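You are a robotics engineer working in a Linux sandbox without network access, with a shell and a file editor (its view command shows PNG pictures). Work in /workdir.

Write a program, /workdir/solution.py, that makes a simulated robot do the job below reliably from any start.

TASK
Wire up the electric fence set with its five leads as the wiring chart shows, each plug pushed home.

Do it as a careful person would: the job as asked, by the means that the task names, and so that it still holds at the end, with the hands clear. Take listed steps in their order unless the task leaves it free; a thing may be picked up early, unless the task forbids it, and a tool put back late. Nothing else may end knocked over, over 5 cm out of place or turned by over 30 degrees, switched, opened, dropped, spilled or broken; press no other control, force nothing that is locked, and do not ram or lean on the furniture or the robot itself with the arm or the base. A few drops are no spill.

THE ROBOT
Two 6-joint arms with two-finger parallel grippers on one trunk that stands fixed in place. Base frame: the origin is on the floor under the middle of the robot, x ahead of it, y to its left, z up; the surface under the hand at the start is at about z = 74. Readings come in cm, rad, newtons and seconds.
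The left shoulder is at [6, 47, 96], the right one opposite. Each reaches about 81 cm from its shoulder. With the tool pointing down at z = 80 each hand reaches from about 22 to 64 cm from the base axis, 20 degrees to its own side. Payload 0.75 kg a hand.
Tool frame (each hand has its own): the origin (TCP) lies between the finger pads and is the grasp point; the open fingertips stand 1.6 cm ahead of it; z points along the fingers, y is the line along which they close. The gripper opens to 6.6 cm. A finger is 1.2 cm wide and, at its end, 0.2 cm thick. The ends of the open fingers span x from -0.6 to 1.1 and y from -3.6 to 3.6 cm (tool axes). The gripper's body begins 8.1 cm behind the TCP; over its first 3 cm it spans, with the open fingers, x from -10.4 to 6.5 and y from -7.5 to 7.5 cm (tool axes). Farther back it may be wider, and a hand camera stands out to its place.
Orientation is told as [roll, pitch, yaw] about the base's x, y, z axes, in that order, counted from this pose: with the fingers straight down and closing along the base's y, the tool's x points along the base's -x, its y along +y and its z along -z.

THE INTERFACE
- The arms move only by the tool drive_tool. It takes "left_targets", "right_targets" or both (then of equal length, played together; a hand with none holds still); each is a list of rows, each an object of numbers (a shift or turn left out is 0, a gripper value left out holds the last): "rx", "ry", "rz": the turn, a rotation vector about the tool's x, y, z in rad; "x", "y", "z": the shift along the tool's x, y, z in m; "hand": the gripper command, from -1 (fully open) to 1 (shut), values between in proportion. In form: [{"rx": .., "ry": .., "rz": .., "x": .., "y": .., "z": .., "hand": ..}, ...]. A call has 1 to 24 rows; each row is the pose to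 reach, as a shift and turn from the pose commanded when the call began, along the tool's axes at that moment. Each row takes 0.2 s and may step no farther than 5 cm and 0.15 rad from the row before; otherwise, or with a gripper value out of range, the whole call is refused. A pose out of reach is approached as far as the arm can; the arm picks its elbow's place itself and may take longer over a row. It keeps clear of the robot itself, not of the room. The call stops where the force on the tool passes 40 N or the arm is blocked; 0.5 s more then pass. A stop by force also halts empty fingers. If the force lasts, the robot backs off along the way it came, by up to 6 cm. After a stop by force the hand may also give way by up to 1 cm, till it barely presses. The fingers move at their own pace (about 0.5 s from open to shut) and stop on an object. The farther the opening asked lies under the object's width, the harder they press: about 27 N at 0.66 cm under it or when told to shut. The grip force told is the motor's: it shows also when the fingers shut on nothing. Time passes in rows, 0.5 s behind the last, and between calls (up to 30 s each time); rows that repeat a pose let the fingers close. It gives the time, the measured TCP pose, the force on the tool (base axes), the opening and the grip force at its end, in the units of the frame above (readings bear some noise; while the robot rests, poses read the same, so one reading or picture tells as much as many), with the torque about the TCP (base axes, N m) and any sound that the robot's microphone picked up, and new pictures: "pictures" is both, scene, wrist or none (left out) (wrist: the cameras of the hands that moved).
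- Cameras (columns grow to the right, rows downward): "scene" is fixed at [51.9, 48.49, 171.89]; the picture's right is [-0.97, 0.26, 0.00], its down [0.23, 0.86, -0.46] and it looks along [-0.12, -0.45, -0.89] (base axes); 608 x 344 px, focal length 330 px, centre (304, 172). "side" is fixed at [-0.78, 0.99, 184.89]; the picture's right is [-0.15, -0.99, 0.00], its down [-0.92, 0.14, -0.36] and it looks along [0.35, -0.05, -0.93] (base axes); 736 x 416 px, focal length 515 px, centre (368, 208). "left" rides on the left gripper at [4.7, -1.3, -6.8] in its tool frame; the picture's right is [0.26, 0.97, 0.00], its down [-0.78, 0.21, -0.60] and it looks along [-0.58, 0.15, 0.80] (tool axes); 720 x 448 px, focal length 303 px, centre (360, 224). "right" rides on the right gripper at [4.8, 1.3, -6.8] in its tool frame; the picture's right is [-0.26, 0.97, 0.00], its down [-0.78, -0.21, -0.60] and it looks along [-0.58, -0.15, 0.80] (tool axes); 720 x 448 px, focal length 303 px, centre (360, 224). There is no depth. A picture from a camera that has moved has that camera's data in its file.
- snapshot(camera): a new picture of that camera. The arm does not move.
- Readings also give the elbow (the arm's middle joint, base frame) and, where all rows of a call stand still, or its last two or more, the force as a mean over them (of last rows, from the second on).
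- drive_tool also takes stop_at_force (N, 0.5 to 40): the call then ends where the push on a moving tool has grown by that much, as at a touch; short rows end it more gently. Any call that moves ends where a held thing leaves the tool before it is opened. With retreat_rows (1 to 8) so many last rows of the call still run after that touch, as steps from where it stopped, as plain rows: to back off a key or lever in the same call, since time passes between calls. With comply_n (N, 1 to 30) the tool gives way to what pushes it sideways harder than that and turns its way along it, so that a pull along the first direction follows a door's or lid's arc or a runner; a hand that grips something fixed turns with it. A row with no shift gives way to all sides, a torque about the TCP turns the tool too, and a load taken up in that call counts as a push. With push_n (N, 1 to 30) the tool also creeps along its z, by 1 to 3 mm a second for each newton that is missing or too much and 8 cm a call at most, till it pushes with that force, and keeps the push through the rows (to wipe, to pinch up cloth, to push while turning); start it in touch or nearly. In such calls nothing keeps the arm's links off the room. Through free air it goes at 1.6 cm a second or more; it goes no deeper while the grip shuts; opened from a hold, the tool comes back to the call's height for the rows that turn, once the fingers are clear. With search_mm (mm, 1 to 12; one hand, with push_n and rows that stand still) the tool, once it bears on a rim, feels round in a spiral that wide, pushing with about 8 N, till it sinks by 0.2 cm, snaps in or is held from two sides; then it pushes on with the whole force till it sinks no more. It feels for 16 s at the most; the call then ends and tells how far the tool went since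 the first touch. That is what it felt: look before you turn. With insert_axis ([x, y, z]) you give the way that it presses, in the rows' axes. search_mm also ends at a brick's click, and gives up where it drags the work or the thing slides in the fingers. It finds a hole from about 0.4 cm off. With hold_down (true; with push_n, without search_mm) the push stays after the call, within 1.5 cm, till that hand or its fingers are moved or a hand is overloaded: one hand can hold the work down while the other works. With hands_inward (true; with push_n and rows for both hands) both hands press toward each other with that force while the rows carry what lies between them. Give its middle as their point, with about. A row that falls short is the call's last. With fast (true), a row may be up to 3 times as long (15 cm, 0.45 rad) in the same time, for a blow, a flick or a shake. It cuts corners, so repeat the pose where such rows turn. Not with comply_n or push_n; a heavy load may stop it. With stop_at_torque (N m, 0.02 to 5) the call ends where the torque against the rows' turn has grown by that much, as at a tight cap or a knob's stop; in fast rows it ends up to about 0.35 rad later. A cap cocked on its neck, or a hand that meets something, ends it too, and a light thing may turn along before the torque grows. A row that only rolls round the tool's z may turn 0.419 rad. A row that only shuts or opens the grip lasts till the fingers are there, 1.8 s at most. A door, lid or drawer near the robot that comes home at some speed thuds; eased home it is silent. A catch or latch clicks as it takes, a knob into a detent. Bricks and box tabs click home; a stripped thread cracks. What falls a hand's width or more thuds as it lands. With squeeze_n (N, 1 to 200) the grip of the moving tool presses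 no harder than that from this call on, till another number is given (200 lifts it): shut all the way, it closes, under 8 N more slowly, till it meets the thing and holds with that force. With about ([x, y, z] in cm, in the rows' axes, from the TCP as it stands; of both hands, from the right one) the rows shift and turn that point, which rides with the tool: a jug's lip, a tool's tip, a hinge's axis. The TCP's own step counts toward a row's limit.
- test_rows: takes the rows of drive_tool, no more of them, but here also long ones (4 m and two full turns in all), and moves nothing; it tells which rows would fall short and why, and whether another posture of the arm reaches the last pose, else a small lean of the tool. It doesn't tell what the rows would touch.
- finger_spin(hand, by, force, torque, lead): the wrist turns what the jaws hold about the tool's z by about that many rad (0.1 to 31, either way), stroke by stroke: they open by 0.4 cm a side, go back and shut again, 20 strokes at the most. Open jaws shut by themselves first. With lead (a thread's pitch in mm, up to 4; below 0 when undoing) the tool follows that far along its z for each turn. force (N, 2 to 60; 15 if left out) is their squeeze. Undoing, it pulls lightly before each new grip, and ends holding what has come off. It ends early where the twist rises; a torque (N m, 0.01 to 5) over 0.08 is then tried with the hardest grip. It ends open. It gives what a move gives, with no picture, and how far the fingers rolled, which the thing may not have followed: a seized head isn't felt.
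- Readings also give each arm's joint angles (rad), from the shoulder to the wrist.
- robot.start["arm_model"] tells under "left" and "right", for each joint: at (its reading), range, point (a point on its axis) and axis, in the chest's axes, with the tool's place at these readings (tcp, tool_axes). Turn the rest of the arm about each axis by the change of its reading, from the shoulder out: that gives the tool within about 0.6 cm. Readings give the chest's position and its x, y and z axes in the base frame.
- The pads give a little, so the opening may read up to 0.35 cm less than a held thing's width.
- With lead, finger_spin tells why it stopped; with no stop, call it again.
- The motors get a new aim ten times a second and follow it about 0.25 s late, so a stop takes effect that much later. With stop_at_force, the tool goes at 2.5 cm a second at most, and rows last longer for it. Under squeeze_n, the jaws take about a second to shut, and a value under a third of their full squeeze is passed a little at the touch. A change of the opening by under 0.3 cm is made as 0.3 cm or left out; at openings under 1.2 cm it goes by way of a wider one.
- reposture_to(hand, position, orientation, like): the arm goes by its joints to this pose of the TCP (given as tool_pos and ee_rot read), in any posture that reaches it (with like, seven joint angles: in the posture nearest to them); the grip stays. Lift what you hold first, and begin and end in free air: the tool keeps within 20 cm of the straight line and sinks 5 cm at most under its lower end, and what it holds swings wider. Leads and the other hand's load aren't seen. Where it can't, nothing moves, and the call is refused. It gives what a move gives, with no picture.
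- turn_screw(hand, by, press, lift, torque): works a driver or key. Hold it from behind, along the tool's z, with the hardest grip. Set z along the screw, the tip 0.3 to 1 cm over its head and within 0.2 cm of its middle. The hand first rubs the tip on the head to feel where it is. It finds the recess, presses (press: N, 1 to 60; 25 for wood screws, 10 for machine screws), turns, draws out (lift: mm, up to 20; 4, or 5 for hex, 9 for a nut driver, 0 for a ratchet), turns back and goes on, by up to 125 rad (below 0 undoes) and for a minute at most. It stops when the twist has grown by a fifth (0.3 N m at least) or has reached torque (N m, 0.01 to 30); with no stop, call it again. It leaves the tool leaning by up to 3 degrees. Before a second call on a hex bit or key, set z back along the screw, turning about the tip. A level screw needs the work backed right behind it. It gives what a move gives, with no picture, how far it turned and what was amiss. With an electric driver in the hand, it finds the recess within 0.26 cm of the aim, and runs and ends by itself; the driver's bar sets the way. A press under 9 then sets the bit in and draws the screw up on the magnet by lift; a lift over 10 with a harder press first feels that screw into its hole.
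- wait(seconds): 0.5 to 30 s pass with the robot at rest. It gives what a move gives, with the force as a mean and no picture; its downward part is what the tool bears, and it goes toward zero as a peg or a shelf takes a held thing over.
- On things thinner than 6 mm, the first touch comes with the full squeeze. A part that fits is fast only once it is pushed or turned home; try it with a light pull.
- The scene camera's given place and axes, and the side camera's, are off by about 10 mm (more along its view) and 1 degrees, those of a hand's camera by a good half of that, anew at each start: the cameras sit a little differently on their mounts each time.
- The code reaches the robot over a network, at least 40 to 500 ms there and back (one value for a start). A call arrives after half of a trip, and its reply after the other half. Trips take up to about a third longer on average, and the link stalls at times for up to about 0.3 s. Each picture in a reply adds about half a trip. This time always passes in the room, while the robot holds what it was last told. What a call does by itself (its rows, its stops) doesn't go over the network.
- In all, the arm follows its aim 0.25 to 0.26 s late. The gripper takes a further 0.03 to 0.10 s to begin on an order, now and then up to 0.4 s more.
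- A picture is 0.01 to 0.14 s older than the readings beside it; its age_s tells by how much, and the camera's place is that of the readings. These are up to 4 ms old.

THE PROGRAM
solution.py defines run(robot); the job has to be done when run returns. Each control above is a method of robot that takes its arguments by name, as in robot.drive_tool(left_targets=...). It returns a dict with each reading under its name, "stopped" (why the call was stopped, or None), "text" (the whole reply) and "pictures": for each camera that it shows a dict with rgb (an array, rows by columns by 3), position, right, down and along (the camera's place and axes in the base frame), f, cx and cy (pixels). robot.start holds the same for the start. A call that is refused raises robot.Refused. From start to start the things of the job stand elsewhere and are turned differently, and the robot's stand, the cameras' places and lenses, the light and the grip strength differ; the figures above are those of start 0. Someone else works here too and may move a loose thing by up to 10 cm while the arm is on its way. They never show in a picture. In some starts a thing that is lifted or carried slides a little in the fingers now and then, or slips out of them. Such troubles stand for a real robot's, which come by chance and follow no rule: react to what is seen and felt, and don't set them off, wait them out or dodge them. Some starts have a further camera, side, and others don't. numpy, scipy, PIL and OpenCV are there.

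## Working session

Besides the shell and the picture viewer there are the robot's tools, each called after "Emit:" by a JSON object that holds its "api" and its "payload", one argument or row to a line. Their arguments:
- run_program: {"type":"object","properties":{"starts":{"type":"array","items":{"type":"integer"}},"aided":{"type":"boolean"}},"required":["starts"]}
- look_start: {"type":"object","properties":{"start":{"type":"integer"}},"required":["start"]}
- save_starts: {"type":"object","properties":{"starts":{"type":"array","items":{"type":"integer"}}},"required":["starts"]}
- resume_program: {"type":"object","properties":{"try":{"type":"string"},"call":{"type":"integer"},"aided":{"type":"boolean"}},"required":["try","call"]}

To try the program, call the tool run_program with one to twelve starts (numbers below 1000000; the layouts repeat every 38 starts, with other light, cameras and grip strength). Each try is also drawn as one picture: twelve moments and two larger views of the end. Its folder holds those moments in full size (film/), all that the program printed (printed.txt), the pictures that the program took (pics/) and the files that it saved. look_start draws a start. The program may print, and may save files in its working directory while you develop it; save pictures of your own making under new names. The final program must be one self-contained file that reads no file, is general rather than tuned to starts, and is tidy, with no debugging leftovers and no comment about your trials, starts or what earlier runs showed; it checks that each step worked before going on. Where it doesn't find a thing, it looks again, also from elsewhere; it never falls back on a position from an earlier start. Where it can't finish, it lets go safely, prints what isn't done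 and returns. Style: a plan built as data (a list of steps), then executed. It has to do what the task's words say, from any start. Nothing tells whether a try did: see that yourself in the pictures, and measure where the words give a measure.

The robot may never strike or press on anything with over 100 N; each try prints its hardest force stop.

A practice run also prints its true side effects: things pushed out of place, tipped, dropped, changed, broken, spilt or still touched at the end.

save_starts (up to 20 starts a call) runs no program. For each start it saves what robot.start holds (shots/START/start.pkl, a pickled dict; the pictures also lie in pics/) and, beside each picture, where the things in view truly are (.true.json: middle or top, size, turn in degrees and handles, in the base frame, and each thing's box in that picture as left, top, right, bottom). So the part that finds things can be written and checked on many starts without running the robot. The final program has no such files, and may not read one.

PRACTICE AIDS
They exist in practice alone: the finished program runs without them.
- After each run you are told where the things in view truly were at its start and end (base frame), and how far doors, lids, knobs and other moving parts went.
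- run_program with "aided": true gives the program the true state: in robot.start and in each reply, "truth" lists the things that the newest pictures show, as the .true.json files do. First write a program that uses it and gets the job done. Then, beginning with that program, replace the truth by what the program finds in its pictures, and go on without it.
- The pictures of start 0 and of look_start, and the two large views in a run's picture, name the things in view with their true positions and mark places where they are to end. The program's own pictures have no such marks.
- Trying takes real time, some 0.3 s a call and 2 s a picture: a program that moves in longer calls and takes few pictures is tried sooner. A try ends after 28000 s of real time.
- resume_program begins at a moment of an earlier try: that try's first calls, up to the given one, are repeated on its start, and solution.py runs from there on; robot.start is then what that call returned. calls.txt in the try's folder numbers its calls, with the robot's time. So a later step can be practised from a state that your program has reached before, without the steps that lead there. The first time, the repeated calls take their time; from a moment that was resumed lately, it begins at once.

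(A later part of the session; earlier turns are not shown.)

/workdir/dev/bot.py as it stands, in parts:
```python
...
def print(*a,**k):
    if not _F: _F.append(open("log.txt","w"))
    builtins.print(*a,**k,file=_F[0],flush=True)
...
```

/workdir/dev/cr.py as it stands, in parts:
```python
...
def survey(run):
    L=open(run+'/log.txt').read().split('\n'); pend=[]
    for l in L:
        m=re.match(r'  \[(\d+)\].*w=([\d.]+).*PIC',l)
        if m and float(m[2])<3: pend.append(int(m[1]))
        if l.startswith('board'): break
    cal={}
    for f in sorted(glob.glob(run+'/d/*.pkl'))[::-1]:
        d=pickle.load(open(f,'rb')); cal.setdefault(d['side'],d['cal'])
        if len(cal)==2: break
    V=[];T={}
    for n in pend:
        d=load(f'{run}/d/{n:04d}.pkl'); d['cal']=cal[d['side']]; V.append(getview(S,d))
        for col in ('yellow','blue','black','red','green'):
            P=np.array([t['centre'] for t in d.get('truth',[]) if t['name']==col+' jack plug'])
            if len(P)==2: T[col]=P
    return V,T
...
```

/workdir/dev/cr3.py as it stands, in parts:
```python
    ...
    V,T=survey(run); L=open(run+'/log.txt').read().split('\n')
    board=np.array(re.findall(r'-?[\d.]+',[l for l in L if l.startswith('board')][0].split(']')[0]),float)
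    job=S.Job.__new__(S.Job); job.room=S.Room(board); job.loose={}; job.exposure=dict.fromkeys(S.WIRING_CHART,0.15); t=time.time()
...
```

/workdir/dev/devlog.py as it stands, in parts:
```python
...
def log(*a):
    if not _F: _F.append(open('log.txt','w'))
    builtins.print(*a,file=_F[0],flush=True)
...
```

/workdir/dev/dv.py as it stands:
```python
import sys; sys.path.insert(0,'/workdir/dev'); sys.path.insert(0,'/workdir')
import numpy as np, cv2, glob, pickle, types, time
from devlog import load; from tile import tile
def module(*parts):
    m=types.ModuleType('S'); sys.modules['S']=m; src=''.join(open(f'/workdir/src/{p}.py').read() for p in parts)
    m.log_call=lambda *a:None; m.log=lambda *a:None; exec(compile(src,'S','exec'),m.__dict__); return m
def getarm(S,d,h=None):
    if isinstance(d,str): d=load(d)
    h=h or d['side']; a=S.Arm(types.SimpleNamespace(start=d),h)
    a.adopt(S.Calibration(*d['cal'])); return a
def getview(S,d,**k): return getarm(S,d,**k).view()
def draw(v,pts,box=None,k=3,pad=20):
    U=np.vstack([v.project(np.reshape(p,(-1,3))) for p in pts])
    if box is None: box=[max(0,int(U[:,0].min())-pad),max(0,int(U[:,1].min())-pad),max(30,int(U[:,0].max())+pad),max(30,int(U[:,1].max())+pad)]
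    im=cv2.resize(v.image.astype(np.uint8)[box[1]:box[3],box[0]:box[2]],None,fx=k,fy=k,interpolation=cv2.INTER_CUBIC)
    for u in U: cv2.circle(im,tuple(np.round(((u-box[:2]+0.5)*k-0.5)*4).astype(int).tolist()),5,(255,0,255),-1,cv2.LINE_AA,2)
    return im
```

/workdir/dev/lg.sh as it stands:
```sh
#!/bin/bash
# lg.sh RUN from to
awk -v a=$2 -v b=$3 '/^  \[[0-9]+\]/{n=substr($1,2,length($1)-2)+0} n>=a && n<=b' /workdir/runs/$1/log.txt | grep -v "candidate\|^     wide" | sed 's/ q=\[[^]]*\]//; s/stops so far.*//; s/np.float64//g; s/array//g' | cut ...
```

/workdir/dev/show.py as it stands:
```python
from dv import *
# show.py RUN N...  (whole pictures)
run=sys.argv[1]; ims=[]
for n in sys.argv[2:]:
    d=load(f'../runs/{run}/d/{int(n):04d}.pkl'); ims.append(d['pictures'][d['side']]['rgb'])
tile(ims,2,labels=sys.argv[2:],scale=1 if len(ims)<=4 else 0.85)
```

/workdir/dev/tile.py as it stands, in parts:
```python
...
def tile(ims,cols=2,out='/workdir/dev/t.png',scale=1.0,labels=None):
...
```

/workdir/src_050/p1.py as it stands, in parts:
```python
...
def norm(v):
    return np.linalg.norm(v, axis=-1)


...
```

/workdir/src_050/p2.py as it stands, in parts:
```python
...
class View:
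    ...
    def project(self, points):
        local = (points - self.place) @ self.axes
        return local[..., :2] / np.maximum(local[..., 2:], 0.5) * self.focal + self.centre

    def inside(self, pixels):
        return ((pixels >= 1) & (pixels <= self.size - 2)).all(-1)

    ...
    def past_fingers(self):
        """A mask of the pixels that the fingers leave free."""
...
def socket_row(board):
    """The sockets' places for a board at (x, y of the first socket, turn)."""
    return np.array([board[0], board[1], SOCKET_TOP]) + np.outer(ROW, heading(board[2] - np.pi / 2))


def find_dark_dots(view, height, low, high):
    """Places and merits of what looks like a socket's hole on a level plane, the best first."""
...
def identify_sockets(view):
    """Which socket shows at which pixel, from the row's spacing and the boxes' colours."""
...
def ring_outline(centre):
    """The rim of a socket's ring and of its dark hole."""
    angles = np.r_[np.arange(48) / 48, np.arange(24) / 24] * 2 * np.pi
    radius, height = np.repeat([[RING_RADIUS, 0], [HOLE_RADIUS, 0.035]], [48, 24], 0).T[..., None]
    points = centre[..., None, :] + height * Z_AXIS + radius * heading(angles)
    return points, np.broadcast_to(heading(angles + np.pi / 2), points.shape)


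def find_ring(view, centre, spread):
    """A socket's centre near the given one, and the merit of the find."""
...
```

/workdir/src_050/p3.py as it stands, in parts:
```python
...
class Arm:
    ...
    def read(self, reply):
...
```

```bash
cd /workdir; dev/lg.sh 050_start33 426 545 170 | grep -v "^     push\|   miss" | grep -v "^  \[.*w=[0-9.]* *$" | cut -c1-150 | awk 'NR<18 || NR>42'; cd dev; python show.py 050_start33 430 431 440 449
```

```text
  [426] t=674 r n=1 p=[ 53.2  -42.34  83.98] e=[ 0.1  -0.13 -0.56] F=[ 4  1 -4] w=2.56 PIC  
   gap -0.00 support 0.77 snap 1 hole [ 55.32 -42.91  80.3 ]
   truth [('gre', [55.0, -42.5, 80.5], 86.0, 0)]
The green plug in TESTE TERRA is home.
  [428] t=680 r n=19 p=[ 38.34 -35.5  104.21] e=[ 0.09  0.11 -0.68] F=[-1  0 -3] w=1.26 PIC  
found green [(([ 43.06, -21.19,  74.58]), ([-0.81,  0.58, -0.06]), (0.97))] expected []
   truth [('gre', [42.2, -20.4, 74.7], -117.0, 82), ('gre', [55.0, -42.5, 80.5], 86.0, 0)]
plug in green ELETRIFICADOR TERRA right [ 43.06 -21.19  74.58]
  [429] t=684 r n=9 p=[ 42.53 -14.2   86.31] e=[ 0.02 -0.12 -0.11] F=[-8 -9  0] w=1.26 PIC  
   size up [ 43.21 -21.44  74.95] [-0.76  0.65 -0.08] -> [-0.77  0.62 -0.19] planes 0.76
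   sized [ 43.22 -21.39  75.02] [-0.77  0.61 -0.18] 0.64
   truth [('gre', [42.2, -20.4, 74.7], -117.0, 82), ('gre', [55.0, -42.5, 80.5], 86.0, 0)]
grasp [60.  0.] cost 3.1
  [430] t=688 r n=12 p=[ 44.74 -22.53  80.96] e=[-0.09  0.07 -0.54] F=[ 7  4 -2] w=2.76 PIC  
   refind [ 43.19 -21.34  74.92] [-0.77  0.61 -0.16] moved [-0.02  0.05 -0.09] 1.08 1
  [431] t=690 r n=4 p=[ 43.43 -21.6   77.8 ] e=[0.47 0.13 1.09] F=[1 0 3] w=2.76 PIC  
   refind [ 43.21 -21.37  74.92] [-0.78  0.61 -0.16] moved [ 0.02 -0.04 -0.01] 1.10 1
   held [2.  0.  2.8] back 2.20 depth 1.47 angle 52.7 skew 0.5 tip [4.37 0.03 4.61] 0.70
   sunk, miss [ 0.14  0.03 -0.12] up 0.18 Fz 12.7
  [506] t=774 r n=1 p=[ 40.13 -26.22  79.05] e=[ 0.11  0.   -0.54] F=[ 4  2 -3] w=1.26 PIC  
   held [0.23 0.02 1.34] back -0.03 depth 1.36 angle 52.9 skew -0.1 tip [2.61 0.02 3.15] 0.43
spot [ 39.07 -26.2   74.69] [-0.17  0.98  0.  ] cost 1.9
   sunk, miss [ 0.36 -0.03 -0.27] up 0.44 Fz 13.1
Could not plug in the green lead's second end: the green plug does not sit well in the fingers.
  [519] t=792 r n=17 p=[ 38.38 -35.92 104.15] e=[ 0.16 -0.39 -0.74] F=[ 1 -1 -4] w=1.33 PIC  
found green [(([ 36.77, -25.63,  75.  ]), ([-0.73,  0.67, -0.13]), (0.97))] expected [([ 43.06, -21.19,  74.58])]
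   truth [('gre', [36.0, -24.5, 74.7], 13.0, 82), ('gre', [55.0, -42.5, 80.5], 86.0, 0)]
plug in green ELETRIFICADOR TERRA right [ 36.77 -25.63  75.  ]
  [520] t=796 r n=12 p=[ 31.77 -34.27  85.  ] e=[0.44 0.42 0.64] F=[ 1 -2  2] w=1.33 PIC  
   size up [ 37.34 -24.8   74.51] [-0.82  0.57 -0.02] -> [-0.73  0.67 -0.12] planes 0.80
   sized [ 37.15 -25.08  74.76] [-0.73  0.67 -0.12] 0.71
   truth [('gre', [36.0, -24.5, 74.7], 13.0, 82), ('gre', [55.0, -42.5, 80.5], 86.0, 0)]
grasp [60.  0.] cost 1.3
  [521] t=801 r n=16 p=[ 38.94 -26.87  80.23] e=[ 0.31 -0.36  0.33] F=[-4 -2  0] w=2.83 PIC  
   refind [ 36.95 -25.52  74.7 ] [-0.72  0.69 -0.1 ] moved [-0.2  -0.44 -0.06] 1.13 1
  [522] t=803 r n=4 p=[ 37.33 -25.94  77.45] e=[0.55 0.12 0.82] F=[1 0 2] w=2.83 PIC  
   refind [ 36.95 -25.55  74.73] [-0.72  0.69 -0.11] moved [ 0.   -0.03  0.03] 1.12 1
   sunk, miss [ 0.04  0.09 -0.03] up 0.05 Fz 11.1
  [532] t=813 r n=1 p=[ 37.56 -26.12  78.99] e=[ 0.11  0.04 -0.5 ] F=[-1  0 -3] w=1.26 PIC  
   held [1.55 0.02 1.59] back 1.51 depth 0.81 angle 59.3 skew -0.2 tip [4.12 0.01 3.11] 0.82
  [535] t=820 r n=1 p=[ 49.96 -22.92  86.35] e=[ 0.02 -0.06  0.64] F=[-4 -3  2] w=1.26 PIC  
   held [1.53 0.02 1.6 ] back 1.49 depth 0.85 angle 59.8 skew 0.0 tip [4.12 0.02 3.1 ] 0.75
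   ring [ 55.27 -26.08  80.33] moved [0.2  0.08 0.11] 0.92
  [537] t=822 r n=1 p=[ 52.54 -24.1   86.25] e=[-0.08  0.    0.71] F=[-4 -2  2] w=1.26 PIC  
   held [1.53 0.02 1.61] back 1.48 depth 0.87 angle 60.0 skew 0.1 tip [4.12 0.02 3.1 ] 0.72
   ring [ 55.29 -26.1   80.33] moved [ 0.02 -0.02  0.  ] 0.84
  [538] t=824 r n=4 p=[ 54.63 -25.95  85.83] e=[-0.16  0.11  0.51] F=[-3 -1  2] w=1.26 PIC  
   held [1.54 0.02 1.61] back 1.48 depth 0.87 angle 60.1 skew 0.1 tip [4.13 0.02 3.1 ] 0.72
   ring [ 55.31 -26.09  80.35] moved [0.02 0.01 0.02] 0.88Traceback (most recent call last):
  File "/workdir/dev/show.py", line 5, in <module>
    d=load(f'../runs/{run}/d/{int(n):04d}.pkl'); ims.append(d['pictures'][d['side']]['rgb'])
  File "/workdir/dev/devlog.py", line 18, in load
    d=pickle.load(open(f,'rb'))
                  ~~~~^^^^^^^^
FileNotFoundError: [Errno 2] No such file or directory: '../runs/050_start33/d/0440.pkl'
```

```bash
cd /workdir/dev; cat > rq.py <<'EOF'
from dv import *
import re
S=module('p1','p2','p3','p4','p5'); norm=S.norm
np.set_printoptions(precision=2,suppress=True)
run='../runs/'+sys.argv[1]; L=open(run+'/log.txt').read().split('\n'); ims=[];lab=[]
for n in map(int,sys.argv[2:]):
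    i=[k for k,l in enumerate(L) if l.startswith(f'  [{n}]')][0]
    l=next(l for l in L[i:] if l.startswith('   ring [')); f,mv=(np.array(x.split(),float) for x in re.findall(r'\[([^]]*)\]',l)); c=f-mv
    v=getview(S,f'{run}/d/{n:04d}.pkl',faint=3.0); S.log=lambda *a:print(*a)
    print(n,'centre',c,'camera',v.place,'dots',S.find_dark_dots(v,c[2],c[:2]-3,c[:2]+3))
    found,m=S.find_ring(v,c,(0.4,0.4,0.25))
    px=v.project(c).astype(int); box=[px[0]-55,max(0,px[1]-35),px[0]+55,max(0,px[1]-35)+70]
    ims+=[draw(v,[c],box,4),draw(v,[S.ring_outline(found)[0]],box,4)]; lab+=[str(n),'%.2f'%m]
tile(ims,4,labels=lab,scale=0.8)
EOF
python rq.py 050_start11 200 202 204 206 208 212 664 672
```

```text
Traceback (most recent call last):
  File "/workdir/dev/rq.py", line 9, in <module>
    v=getview(S,f'{run}/d/{n:04d}.pkl',faint=3.0); S.log=lambda *a:print(*a)
  File "/workdir/dev/dv.py", line 11, in getview
    def getview(S,d,**k): return getarm(S,d,**k).view()
                                 ~~~~~~^^^^^^^^^
TypeError: getarm() got an unexpected keyword argument 'faint'
```

View /workdir/dev/t.png

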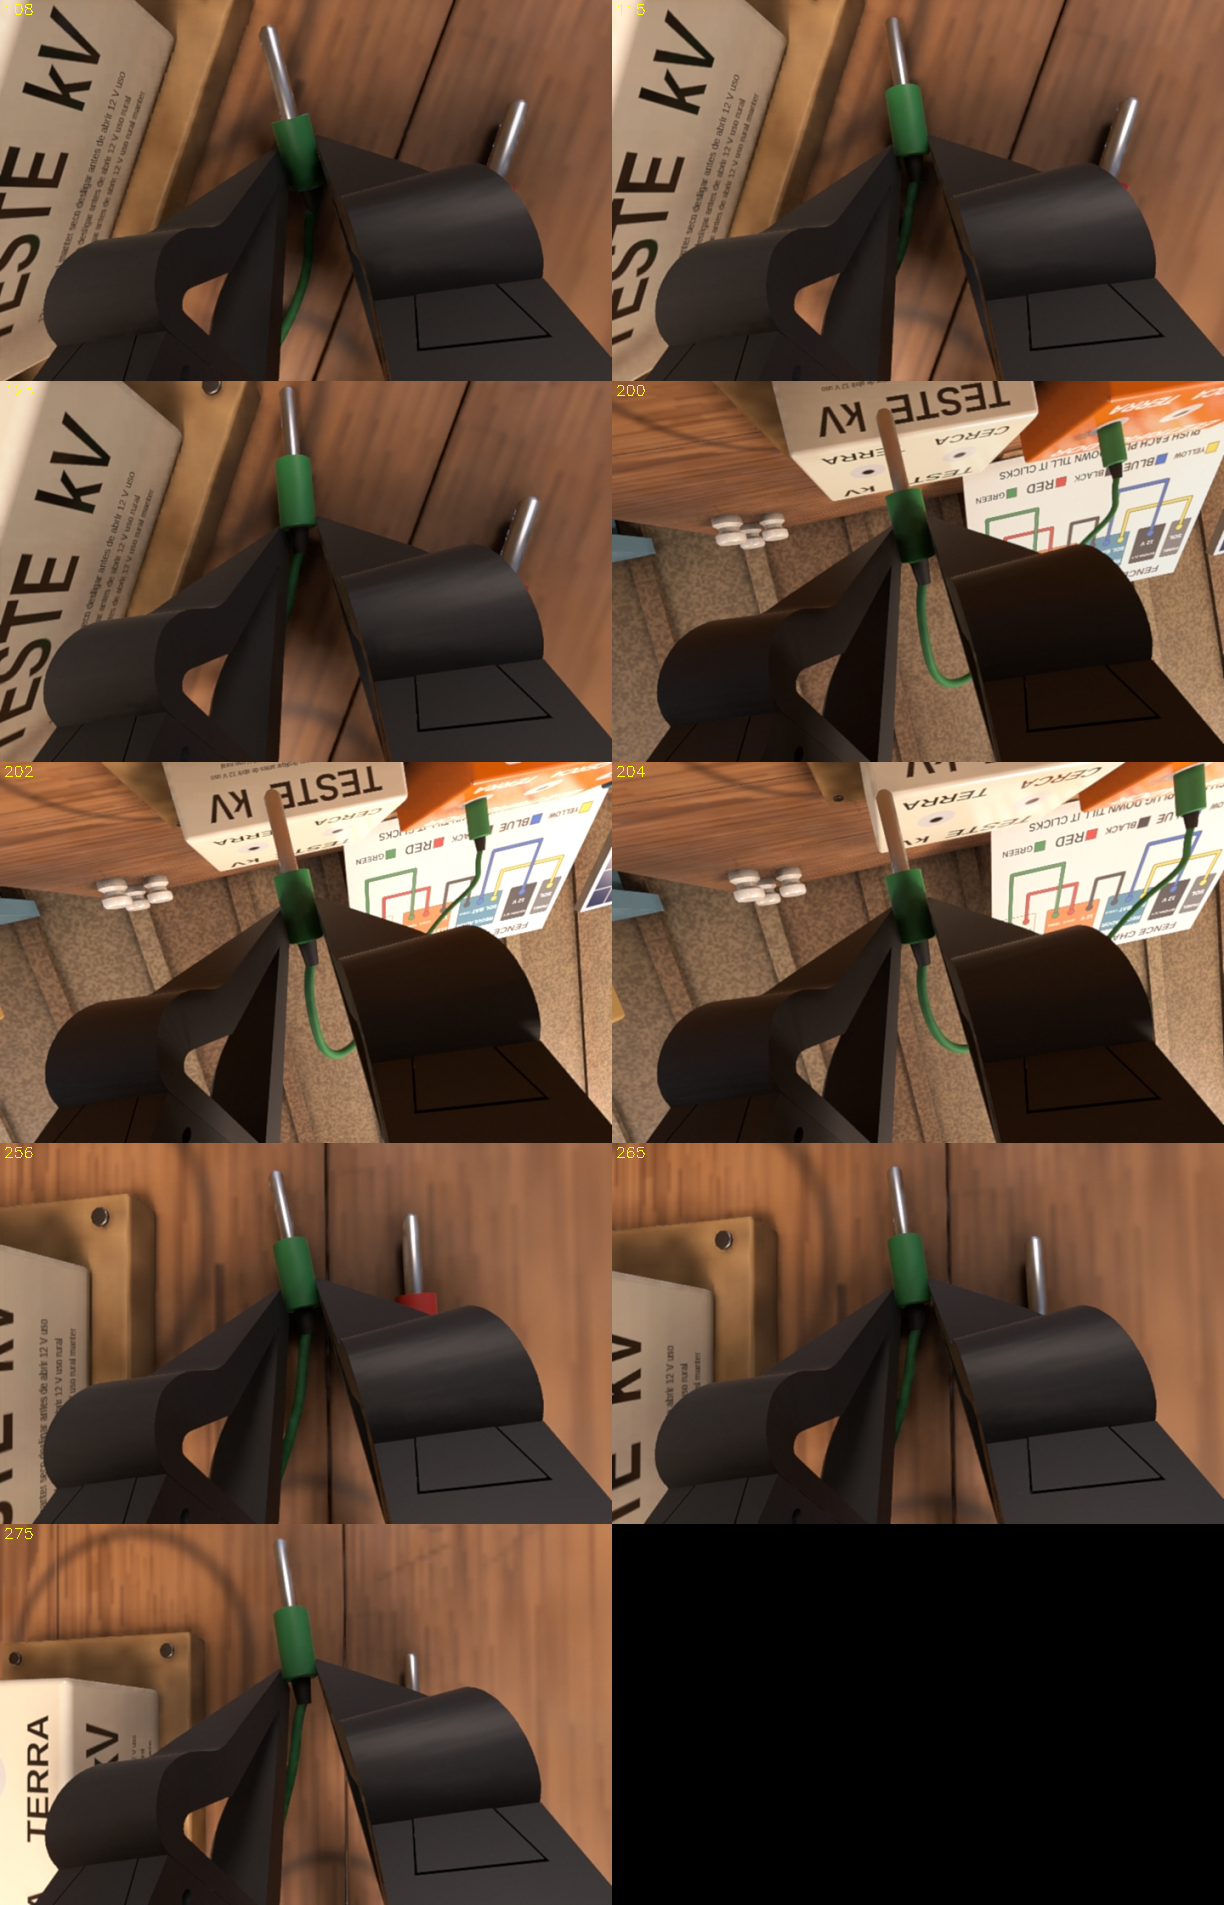

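```bash
cd /workdir/dev; sed -i 's/def getview(S,d,\*\*k): return getarm(S,d,\*\*k).view()/def getview(S,d,faint=5.0,**k): return getarm(S,d,**k).view(faint)/' dv.py; python rq.py 050_start11 200 202 204 206 208 212 664 672 | cut -c1-230
```

```text
200 centre [ 60.96 -47.14  80.22] camera [ 45.48 -47.03  86.47] dots (array([[ 63.86, -47.14,  80.22],
       [ 58.16, -48.84,  80.22],
       [ 61.06, -49.24,  80.22]]), array([0.22, 0.13, 0.09], dtype=float32))
     ring candidate [ 60.5  -47.09  80.28] support 0.30 dark 0.01
202 centre [ 60.95 -47.14  80.22] camera [ 43.36 -47.14  85.48] dots (array([[ 58.25, -46.94,  80.22],
       [ 58.25, -49.04,  80.22]]), array([0.35, 0.16], dtype=float32))
     ring candidate [ 60.93 -46.95  80.14] support 0.41 dark 0.03
204 centre [ 60.96 -47.15  80.22] camera [ 46.52 -51.42  85.62] dots (array([[ 58.36, -46.95,  80.22],
       [ 58.46, -45.45,  80.22]]), array([0.34, 0.15], dtype=float32))
     ring candidate [ 60.37 -46.17  80.47] support 0.32 dark 0.09
206 centre [ 60.96 -47.15  80.22] camera [ 46.66 -46.5   86.29] dots (array([[ 63.86, -47.25,  80.22],
       [ 58.26, -45.35,  80.22],
       [ 58.06, -48.85,  80.22],
       [ 57.96, -46.75,  80.22]]), array([0.63, 0.23, 0.19, 0.18], dtype=float32))
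     ring candidate [ 60.98 -46.3   80.03] support 0.26 dark 0.25
208 centre [ 60.96 -47.15  80.22] camera [ 48.17 -47.3   85.37] dots (array([[ 63.86, -47.15,  80.22],
       [ 58.06, -46.85,  80.22],
       [ 57.96, -48.85,  80.22]]), array([0.43, 0.22, 0.21], dtype=float32))
     ring candidate [ 61.76 -47.11  80.95] support 0.60 dark 0.78
212 centre [ 60.95 -47.15  80.22] camera [ 48.8  -50.26  85.22] dots (array([[ 63.85, -46.65,  80.22]]), array([0.41], dtype=float32))
     ring candidate [ 60.27 -45.99  80.42] support 0.39 dark 0.26
664 centre [ 60.97 -41.15  80.22] camera [ 47.56 -33.61  85.08] dots (array([], shape=(0, 3), dtype=float64), array([], dtype=float32))
     ring candidate [ 60.15 -42.47  80.17] support 0.31 dark 0.06
672 centre [ 60.97 -41.14  80.22] camera [ 50.15 -35.6   83.5 ] dots (array([], shape=(0, 3), dtype=float64), array([], dtype=float32))
     ring candidate [ 60.27 -42.13  80.83] support 0.44 dark 0.04
```

View /workdir/dev/t.png

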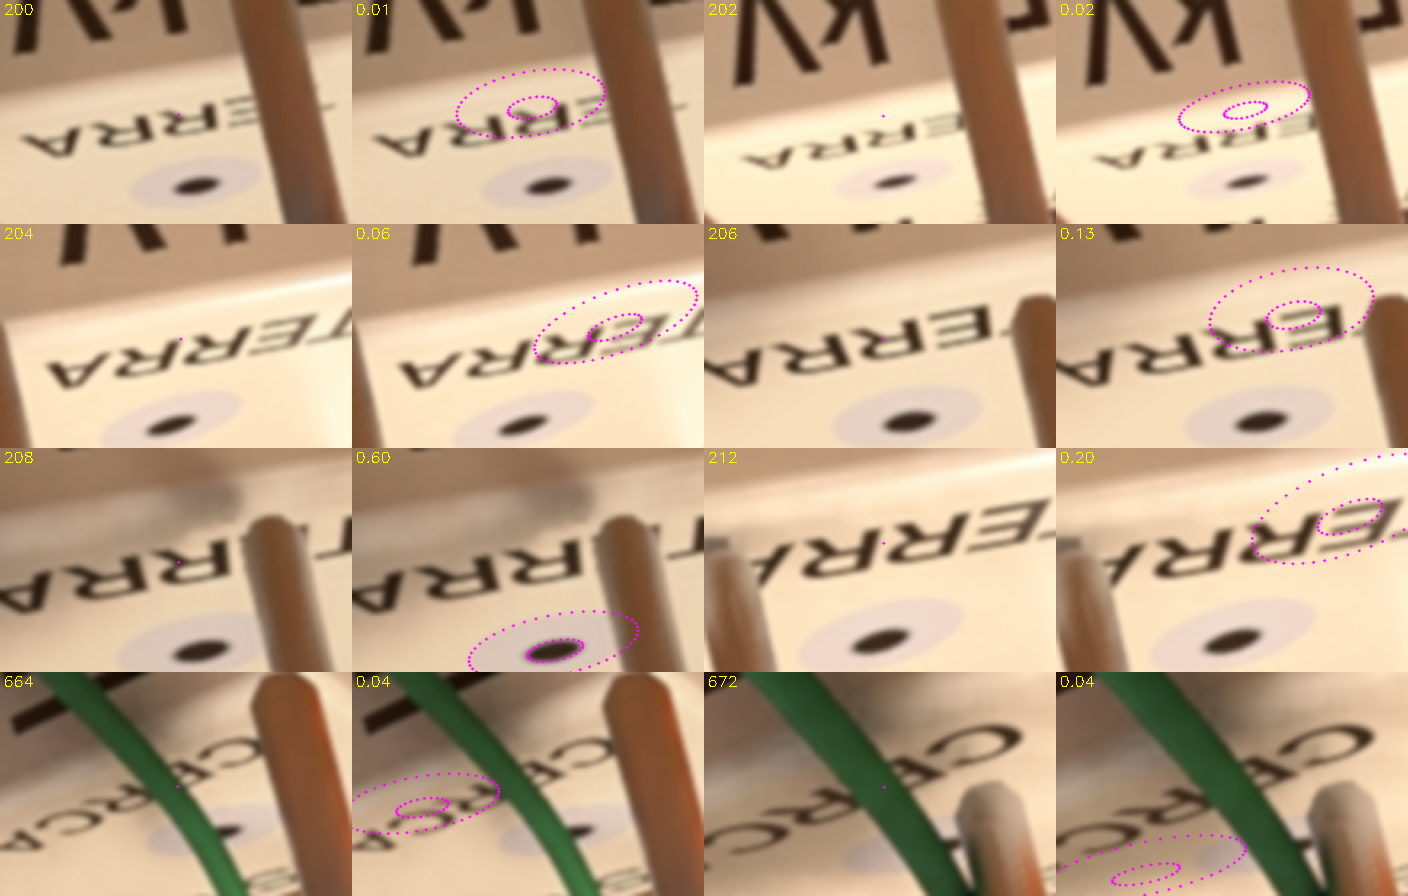

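```bash
cd /workdir; grep "^   fit\|^board\|^mount" runs/050_start11/log.txt | cut -c1-330; grep -A3 "^   fit" runs/050_start11/log.txt | tail -5 | cut -c1-200; grep "^   ring\|^plug in" runs/050_start11/log.txt | cut -c1-70 | awk '/^plug/{print; c=0; next} c++<2'
```

```text
mount right [ 0.08  0.11 -0.87] 0.88
   fit: median miss 0.22 px, max 0.7 [-0.26  0.09 -0.2   2.57 -3.3   2.93 -0.22 -0.01  0.08]
mount left [ 0.74 -0.38 -0.65] 0.88
   fit: median miss 0.34 px, max 66.2 [-0.06  1.05 -2.02  3.01 -1.53  3.52  0.02  0.31  0.08 -0.23 -0.16 -0.11 -0.96 -0.6   2.65  0.21 -0.03 -0.07]
   fit: median miss 0.37 px, max 66.7 [-0.63  0.87 -1.71  2.91 -1.77  3.27 -0.01  0.35  0.08  0.14  0.07  0.02 -1.42 -2.03  2.67  0.38  0.62 -0.08]
board [61.17 22.85 -0.  ] [('r', [2, 3, 4, 5, 6, 7, 8, 9]), ('r', [3, 4, 5, 6, 7, 8, 9]), ('r', [4, 6, 7, 8, 9]), ('l', [2, 3, 4, 5]), ('l', [0, 1, 2, 3, 4, 5]), ('l', [2, 3, 4, 5, 6, 7]), ('l', [0, 1, 2, 3, 4, 5, 6])]
  [18] t=34 l n=5 p=[51.84  5.1  92.98] e=[ 0.15  0.01 -1.52] F=[ 6 -7 -2] w=1.25 q=[ 0.81  0.71  1.   -0.26  1.02  0.63] PIC  
   fit: median miss 0.37 px, max 66.7 [-0.63  0.87 -1.71  2.91 -1.77  3.27 -0.01  0.35  0.08  0.14  0.07  0.02 -1.42 -2.03  2.67  0.38  0.62 -0.08]
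board [61.17 22.85 -0.  ] [('r', [2, 3, 4, 5, 6, 7, 8, 9]), ('r', [3, 4, 5, 6, 7, 8, 9]), ('r', [4, 6, 7, 8, 9]), ('l', [2, 3, 4, 5]), ('l', [0, 1, 2, 3, 4, 5]), ('l', [2, 3, 4, 5, 6, 7]), ('l', [0, 1
     candidate [52.54 -5.57 74.38] [-0.05 -0.99  0.1 ] dip -0.00 colour 1.18 support 0.55
     candidate [52.54 -5.57 74.38] [-0.05 -0.99  0.1 ] dip -0.00 colour 1.18 support 0.55
plug in green ELETRIFICADOR TERRA right [ 51.68 -22.36  74.6 ]
   ring [ 61.55 -30.3   80.65] moved [0.55 0.05 0.43] 0.92
   ring [ 61.58 -30.26  80.64] moved [ 0.02  0.03 -0.  ] 0.81
plug in green TESTE TERRA right [ 53.01 -52.7   74.61]
plug in green TESTE TERRA right [ 51.18 -53.88  74.66]
   ring [ 60.54 -47.08  80.27] moved [-0.42  0.06  0.05] 0.00
   ring [ 60.84 -46.95  80.16] moved [-0.11  0.19 -0.06] 0.02
plug in green TESTE TERRA right [ 49.21 -51.48  74.33]
plug in yellow PAINEL SOL left [50.73 27.65 74.59]
   ring [60.78 22.7  80.23] moved [-0.39 -0.16  0.01] 0.94
   ring [60.73 22.7  80.26] moved [-0.05  0.    0.03] 0.90
plug in yellow REGULADOR SOL left [53.14 -0.53 74.64]
   ring [60.77  1.41 80.27] moved [-0.33 -0.14  0.05] 0.91
   ring [60.78  1.41 80.24] moved [ 0.01  0.   -0.03] 0.71
plug in blue BATERIA 12 V left [46.53 26.05 74.45]
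   ring [60.66 12.15 80.34] moved [-0.48 -0.2   0.12] 0.94
   ring [60.65 12.16 80.33] moved [-0.01  0.01 -0.01] 0.86
plug in blue REGULADOR BAT right [49.65 -8.05 74.55]
   ring [61.29 -3.76 80.22] moved [ 0.2  -0.11 -0.  ] 0.95
   ring [61.43 -3.7  80.11] moved [ 0.14  0.05 -0.11] 0.87
plug in red ELETRIFICADOR CERCA right [ 43.13 -14.25  74.51]
   ring [ 61.4  -24.66  80.51] moved [ 0.38 -0.02  0.29] 0.94
   ring [ 61.46 -24.63  80.51] moved [ 0.06  0.04 -0.  ] 0.80
plug in red TESTE CERCA right [ 49.83 -43.43  74.56]
   ring [ 60.11 -42.45  80.18] moved [-0.86 -1.3  -0.04] 0.03
   ring [ 60.1  -42.52  80.1 ] moved [-0.88 -1.37 -0.12] 0.00
plug in red TESTE CERCA right [ 49.38 -45.07  74.42]
plug in red TESTE CERCA right [ 51.57 -46.75  73.59]
plug in black REGULADOR CARGA right [34.18  6.16 74.33]
   ring [61.28 -8.88 80.23] moved [ 0.2  -0.03  0.01] 0.94
   ring [61.34 -8.86 80.21] moved [ 0.07  0.01 -0.02] 0.87
plug in black ELETRIFICADOR 12 V right [ 50.51 -19.24  74.95]
   ring [ 61.41 -17.99  80.37] moved [ 0.37 -0.04  0.15] 0.94
   ring [ 61.41 -17.94  80.39] moved [-0.    0.05  0.02] 0.84
plug in green TESTE TERRA right [ 45.07 -29.11  74.5 ]
plug in green TESTE TERRA right [ 44.9 -32.4  74.5]
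   ring [ 61.75 -47.23  80.78] moved [ 0.8  -0.08  0.56] 0.54
   ring [ 61.82 -47.25  80.74] moved [ 0.08 -0.03 -0.04] 0.60
plug in red TESTE CERCA right [ 50.18 -47.32  74.52]
   ring [ 62.11 -41.28  80.74] moved [ 1.13 -0.13  0.52] 0.74
   ring [ 62.06 -41.23  80.71] moved [-0.05  0.05 -0.03] 0.55
```

```bash
cd /workdir; for d in runs/037_* runs/049_* runs/050_*; do echo -n "${d:5} "; grep "^   fit" $d/log.txt | awk '{printf "%s/%s ", $4, $7}'; grep "^board" $d/log.txt | sed 's/board \[[^]]*\]//; s/[ ,]//g; s/[()]//g; s/\x27//g'; done; dev/lg.sh 050_start11 1 19 110 | grep PIC; cd dev; python show.py 050_start11 5 6 7 8
```

```text
037_start0 0.13/0.5 0.26/1.7 0.28/1.7 [r[2345]r[3456789]r[45678]r[456789]l[012345]l[01234]l[12345]l[012345]]
037_start12 0.33/0.9 0.32/1.4 0.35/1.8 [r[3456789]r[456789]r[45678]r[456789]l[0123456]l[012345]l[23456]l[12345]]
037_start15 0.25/0.8 0.43/2.0 0.43/1.9 [r[3456789]r[456789]r[45678]r[456789]l[01234]l[0123]l[2345]l[01234]]
037_start20 0.13/0.4 0.21/1.4 0.33/1.6 [r[1234789]r[23456789]r[45678]r[456789]l[012345]l[01234]l[234567]l[012345]]
037_start23 0.12/0.7 0.25/1.5 0.27/1.4 [r[456789]r[56789]r[5678]r[456789]l[23456]l[012345]l[23456]l[123456]]
037_start3 0.21/0.6 0.27/1.4 0.29/2.4 [r[3456789]r[456789]r[45678]r[456789]l[13456]l[012345]l[123456]l[012345]]
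037_start30 0.24/1.0 0.26/1.6 0.32/1.9 [r[3456789]r[456789]r[45678]r[456789]l[13456]l[012345]l[2345]l[012345]]
037_start4 0.22/0.7 0.26/0.9 0.29/1.4 [r[23456789]r[456789]r[45678]r[456789]l[012345]l[01234]l[12345]l[012345]]
037_start6 0.25/0.6 0.30/2.8 0.32/2.7 [r[123456789]r[23456789]r[45678]r[456789]l[0234]l[01234]l[2345678]l[1234567]]
037_start9 0.26/0.7 0.31/63.4 0.24/63.6 [r[456789]r[56789]r[5678]r[36789]l[0123456]l[012345]l[123456]l[012345]]
049_start14 0.21/1.0 0.25/1.1 0.30/1.3 [r[23456789]r[456789]r[45678]r[456789]l[0123456]l[012345]l[12345]l[012345]]
049_start22 0.29/0.7 0.33/1.5 0.37/1.7 [r[2349]r[23456789]r[4567]r[456789]l[0156]l[012345]l[12345]l[012345]]
049_start25 0.23/1.0 0.26/1.5 0.29/2.2 [r[456789]r[56789]r[45678]r[456789]l[012345]l[01234]l[23456]l[012345]]
049_start28 0.23/0.7 0.36/1.6 0.37/1.9 [r[2345678]r[456789]r[45678]r[3456789]l[04567]l[0123456]l[12345]l[0123456]]
049_start31 0.23/0.9 0.32/1.4 0.37/1.4 [r[456789]r[345689]r[5678]r[56789]l[014567]l[0123456]l[23456]l[0123456]]
049_start33 0.19/0.6 0.30/54.0 0.31/53.9 [r[2345689]r[3456789]r[5678]r[26789]l[012345]l[012345]l[234567]l[0123456]]
049_start37 0.26/0.9 0.32/1.3 0.39/1.4 [r[2345]r[3456789]r[45678]r[456789]l[012345]l[012345]l[23456]l[0123456]]
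049_start42 0.19/0.6 0.31/1.3 0.34/1.7 [r[2345]r[23456789]r[45678]r[456789]l[012345]l[01234]l[12345]l[012345]]
049_start44 0.17/0.9 0.36/2.7 0.45/2.4 [r[123456789]r[23456789]r[45678]r[3456789]l[0123]l[01345]l[234567]l[123456]]
049_start50 0.17/0.9 0.28/1.2 0.32/1.6 [r[3456789]r[456789]r[45678]r[456789]l[0123456]l[012345]l[23456]l[12345]]
050_start1 0.23/0.6 0.26/1.3 0.30/1.6 [r[456789]r[56789]r[45678]r[456789]l[04567]l[0123456]l[12345]l[0123456]]
050_start10 0.15/0.6 0.27/1.5 0.32/2.2 [r[23456789]r[456789]r[45678]r[456789]l[0123456]l[012345]l[23456]l[012345]]
050_start11 0.22/0.7 0.34/66.2 0.37/66.7 [r[23456789]r[3456789]r[46789]l[2345]l[012345]l[234567]l[0123456]]
050_start13 0.25/0.9 0.32/1.4 0.37/1.7 [r[2345789]r[23456789]r[45678]r[456789]l[012345]l[01234]l[234567]l[012345]]
050_start16 0.26/0.8 0.26/1.2 0.28/1.8 [r[12689]r[23456789]r[45678]r[456789]l[01234]l[023456]l[234567]l[0123456]]
050_start2 0.27/1.0 0.22/0.9 0.32/1.6 [r[3456789]r[456789]r[45678]r[456789]l[1456]l[012345]l[123456]l[012345]]
050_start25 0.11/0.8 0.31/1.7 0.30/1.7 [r[3456789]r[56789]r[45678]r[456789]l[012345]l[01234]l[23456]l[012345]]
050_start31 0.16/0.5 0.31/1.8 0.36/1.8 [r[456789]r[345689]r[5678]r[56789]l[014567]l[0123456]l[23456]l[0123456]]
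050_start33 0.17/0.5 0.26/1.3 0.27/1.2 [r[2345689]r[456789]r[45678]r[56789]l[012345]l[012345]l[234567]l[0123456]]
050_start5 0.20/0.9 0.40/1.8 0.47/2.1 [r[23456789]r[3456789]r[45678]r[456789]l[01234]l[01234]l[234567]l[012345]]
050_start7 0.16/0.6 0.26/3.0 0.28/3.0 [r[123789]r[123456789]r[345678]r[3456789]l[2345]l[01234]l[01234]]
050_start8 0.23/1.7 0.28/2.0 0.32/2.0 [r[345689]r[456789]r[45678]r[456789]l[04567]l[0123456]l[2345]l[012345]]
  [1] t=2 r n=6 p=[ 26.33 -30.92 103.95] e=[ 0.34  0.12 -0.31] F=[5 4 1] w=6.61 PIC  
  [2] t=4 r n=4 p=[ 26.24 -30.87 103.97] e=[ 0.19  0.09 -0.22] F=[3 2 0] w=1.3 PIC  
  [3] t=6 r n=4 p=[ 36.12 -31.19 103.83] e=[-0.45 -0.16  0.21] F=[-4 -2 -2] w=1.3 PIC  
  [4] t=7 r n=4 p=[ 45.29 -30.88 103.88] e=[-0.26  0.21  0.41] F=[-7 -2 -4] w=1.3 PIC  
  [5] t=8 r n=3 p=[ 49.17 -30.97 102.81] e=[-0.05  0.2   0.98] F=[-1  1  2] w=1.3 PIC  
  [6] t=11 r n=7 p=[ 34.55 -20.96  98.47] e=[-0.05  0.11 -0.14] F=[5 6 0] w=1.3 PIC  
  [7] t=13 r n=8 p=[ 41.4  -41.09 103.72] e=[-0.12 -0.09  0.13] F=[-5 -1 -2] w=1.3 PIC  
  [8] t=15 r n=5 p=[ 52.47 -38.77 103.97] e=[0.02 0.11 0.59] F=[-9 -2 -4] w=1.3 PIC  
  [9] t=17 r n=8 p=[ 58.74 -24.24  89.15] e=[ 0.4  -0.14  1.1 ] F=[-4 -1  1] w=1.3 PIC  
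  [10] t=19 r n=5 p=[ 52.35 -30.43  94.03] e=[-0.05 -0.03 -0.58] F=[ 5  3 -1] w=1.3 PIC  
  [12] t=23 l n=6 p=[ 26.35  17.09 103.94] e=[ 0.18 -0.13 -0.52] F=[ 4 -5  2] w=6.61 PIC  
  [13] t=25 l n=4 p=[ 26.32  17.14 103.9 ] e=[ 0.07 -0.17 -0.47] F=[ 2 -4  0] w=1.25 PIC  
  [14] t=27 l n=4 p=[ 36.18  16.92 104.1 ] e=[-0.39 -0.06  0.64] F=[-6  4 -3] w=1.25 PIC  
  [15] t=29 l n=4 p=[ 45.18  16.87 103.91] e=[-0.36 -0.19  0.58] F=[-9  6 -4] w=1.25 PIC  
  [16] t=30 l n=3 p=[ 49.03  17.05 102.74] e=[-0.27 -0.08  1.03] F=[ 1 -2  2] w=1.25 PIC  
  [17] t=33 l n=8 p=[57.01  1.34 87.61] e=[0.37 0.16 0.9 ] F=[-8  7  1] w=1.25 PIC  
  [18] t=34 l n=5 p=[51.84  5.1  92.98] e=[ 0.15  0.01 -1.52] F=[ 6 -7 -2] w=1.25 PIC  
```

```bash
cd /workdir/dev; cat > idq.py <<'EOF'
# socket identification in all survey views, against the true row
from cr import *
import os
exec(os.environ.get('PATCH',''),S.__dict__)
ims=[];lab=[];tot=[0,0,0,0]
for run in sorted(r for g in sys.argv[1].split() for r in glob.glob('../runs/'+g)):
    L=open(run+'/log.txt').read().split('\n'); pend=[]
    board=np.array(re.findall(r'-?[\d.]+',[l for l in L if l.startswith('board')][0].split(']')[0]),float)
    for l in L:
        m=re.match(r'  \[(\d+)\].*w=([\d.]+).*PIC',l)
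        if m and float(m[2])<3: pend.append(int(m[1]))
        if l.startswith('board'): break
    V,_=survey(run); row=S.socket_row(board); out=[]
    for n,vf in zip(pend,V):
        v=getview(S,f'{run}/d/{n:04d}.pkl'); seen=S.identify_sockets(v); px=vf.project(row)
        vis=[k for k in range(10) if vf.inside(px[k]) and vf.past_fingers()[int(px[k,1]),int(px[k,0])]]
        bad=[k for k in seen if norm(seen[k]-px[k])>12]
        tot[0]+=len(vis)>=4; tot[1]+=len(seen)>=4; tot[2]+=len(bad)>0; tot[3]+=len(seen)-len(bad)
        if bad or (len(vis)>=4 and len(seen)<4):
            out.append(f'{n}: vis {vis} seen {list(seen)} bad {bad}')
            im=v.image.astype(np.uint8).copy()
            for k,p in seen.items(): cv2.putText(im,str(k),tuple((p+[4,-4]).astype(int).tolist()),0,0.6,(255,0,255),2)
            for p in v.project(S.find_dark_dots(v,S.SOCKET_TOP,(42,-62),(70,45))[0]): cv2.circle(im,tuple(p.astype(int).tolist()),7,(0,255,255),1)
            ims.append(im); lab.append(f'{run[8:]}:{n}')
    if out: print(run[8:],*out,sep='\n   ')
print('views with 4 visible, identified, bad, good dots',tot); pickle.dump((ims,lab),open('idq.pkl','wb'))
EOF
python idq.py '037_* 049_* 050_*'
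```

```text
037_start0
   9: vis [1, 5, 6, 7] seen [] bad []
037_start12
   2: vis [1, 2, 3, 4] seen [] bad []
   10: vis [1, 5, 6, 7] seen [] bad []
   11: vis [1, 4, 5, 6, 7] seen [] bad []
037_start15
   12: vis [0, 1, 3, 4, 5, 6] seen [] bad []
037_start20
   9: vis [1, 4, 5, 6, 7] seen [] bad []
   10: vis [3, 4, 5, 6] seen [] bad []
037_start23
   10: vis [4, 5, 6, 7] seen [] bad []
037_start3
   10: vis [1, 4, 5, 6, 7] seen [] bad []
037_start4
   10: vis [1, 5, 6, 7] seen [] bad []
037_start6
   3: vis [1, 2, 6, 8, 9] seen [6, 8, 9] bad []
037_start9
   7: vis [4, 5, 6, 7, 8, 9] seen [3, 6, 7, 8, 9] bad [3]
   10: vis [1, 4, 5, 6, 7] seen [] bad []
049_start14
   11: vis [1, 5, 6, 7] seen [] bad []
049_start28
   2: vis [1, 2, 3, 4, 8] seen [] bad []
049_start31
   2: vis [2, 3, 4, 8] seen [] bad []
   4: vis [3, 4, 5, 6] seen [] bad []
049_start33
   7: vis [3, 4, 5, 6, 7, 8, 9] seen [2, 6, 7, 8, 9] bad [2]
   10: vis [1, 6, 7, 8] seen [] bad []
   12: vis [0, 1, 4, 5, 6, 7] seen [] bad []
049_start37
   9: vis [1, 6, 7, 8] seen [] bad []
   10: vis [0, 1, 5, 6, 7] seen [] bad []
049_start42
   2: vis [1, 2, 3, 4] seen [] bad []
   10: vis [0, 1, 5, 6] seen [] bad []
049_start44
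   2: vis [0, 1, 5, 6] seen [] bad []
   3: vis [1, 6, 8, 9] seen [6, 8, 9] bad []
050_start1
   2: vis [2, 3, 4, 8] seen [] bad []
   3: vis [3, 4, 5, 8] seen [] bad []
050_start10
   3: vis [2, 3, 4, 9] seen [] bad []
050_start11
   2: vis [0, 1, 2, 7] seen [] bad []
   3: vis [1, 2, 3, 7] seen [] bad []
   4: vis [1, 2, 3, 4, 7, 9] seen [] bad []
   6: vis [0, 1, 2, 3, 8, 9] seen [] bad []
   7: vis [2, 3, 4, 8] seen [] bad []
   9: vis [4, 5, 6, 7, 8] seen [] bad []
   10: vis [4, 5, 6, 7, 8, 9] seen [4, 6, 7, 8, 9] bad [4]
   13: vis [4, 5, 6, 7] seen [] bad []
   14: vis [4, 5, 6, 7] seen [5, 6, 7] bad []
050_start16
   12: vis [0, 1, 2, 3] seen [] bad []
050_start2
   2: vis [2, 3, 4, 8] seen [] bad []
050_start31
   2: vis [2, 3, 4, 8] seen [] bad []
   4: vis [3, 4, 5, 6] seen [] bad []
050_start33
   10: vis [1, 6, 7, 8] seen [] bad []
   12: vis [0, 1, 4, 5, 6, 7] seen [] bad []
050_start7
   2: vis [0, 1, 2, 7] seen [] bad []
   3: vis [0, 1, 2, 3, 7] seen [] bad []
   14: vis [1, 2, 3, 4, 5, 6, 7] seen [] bad []
views with 4 visible, identified, bad, good dots [298, 254, 3, 1488]
```

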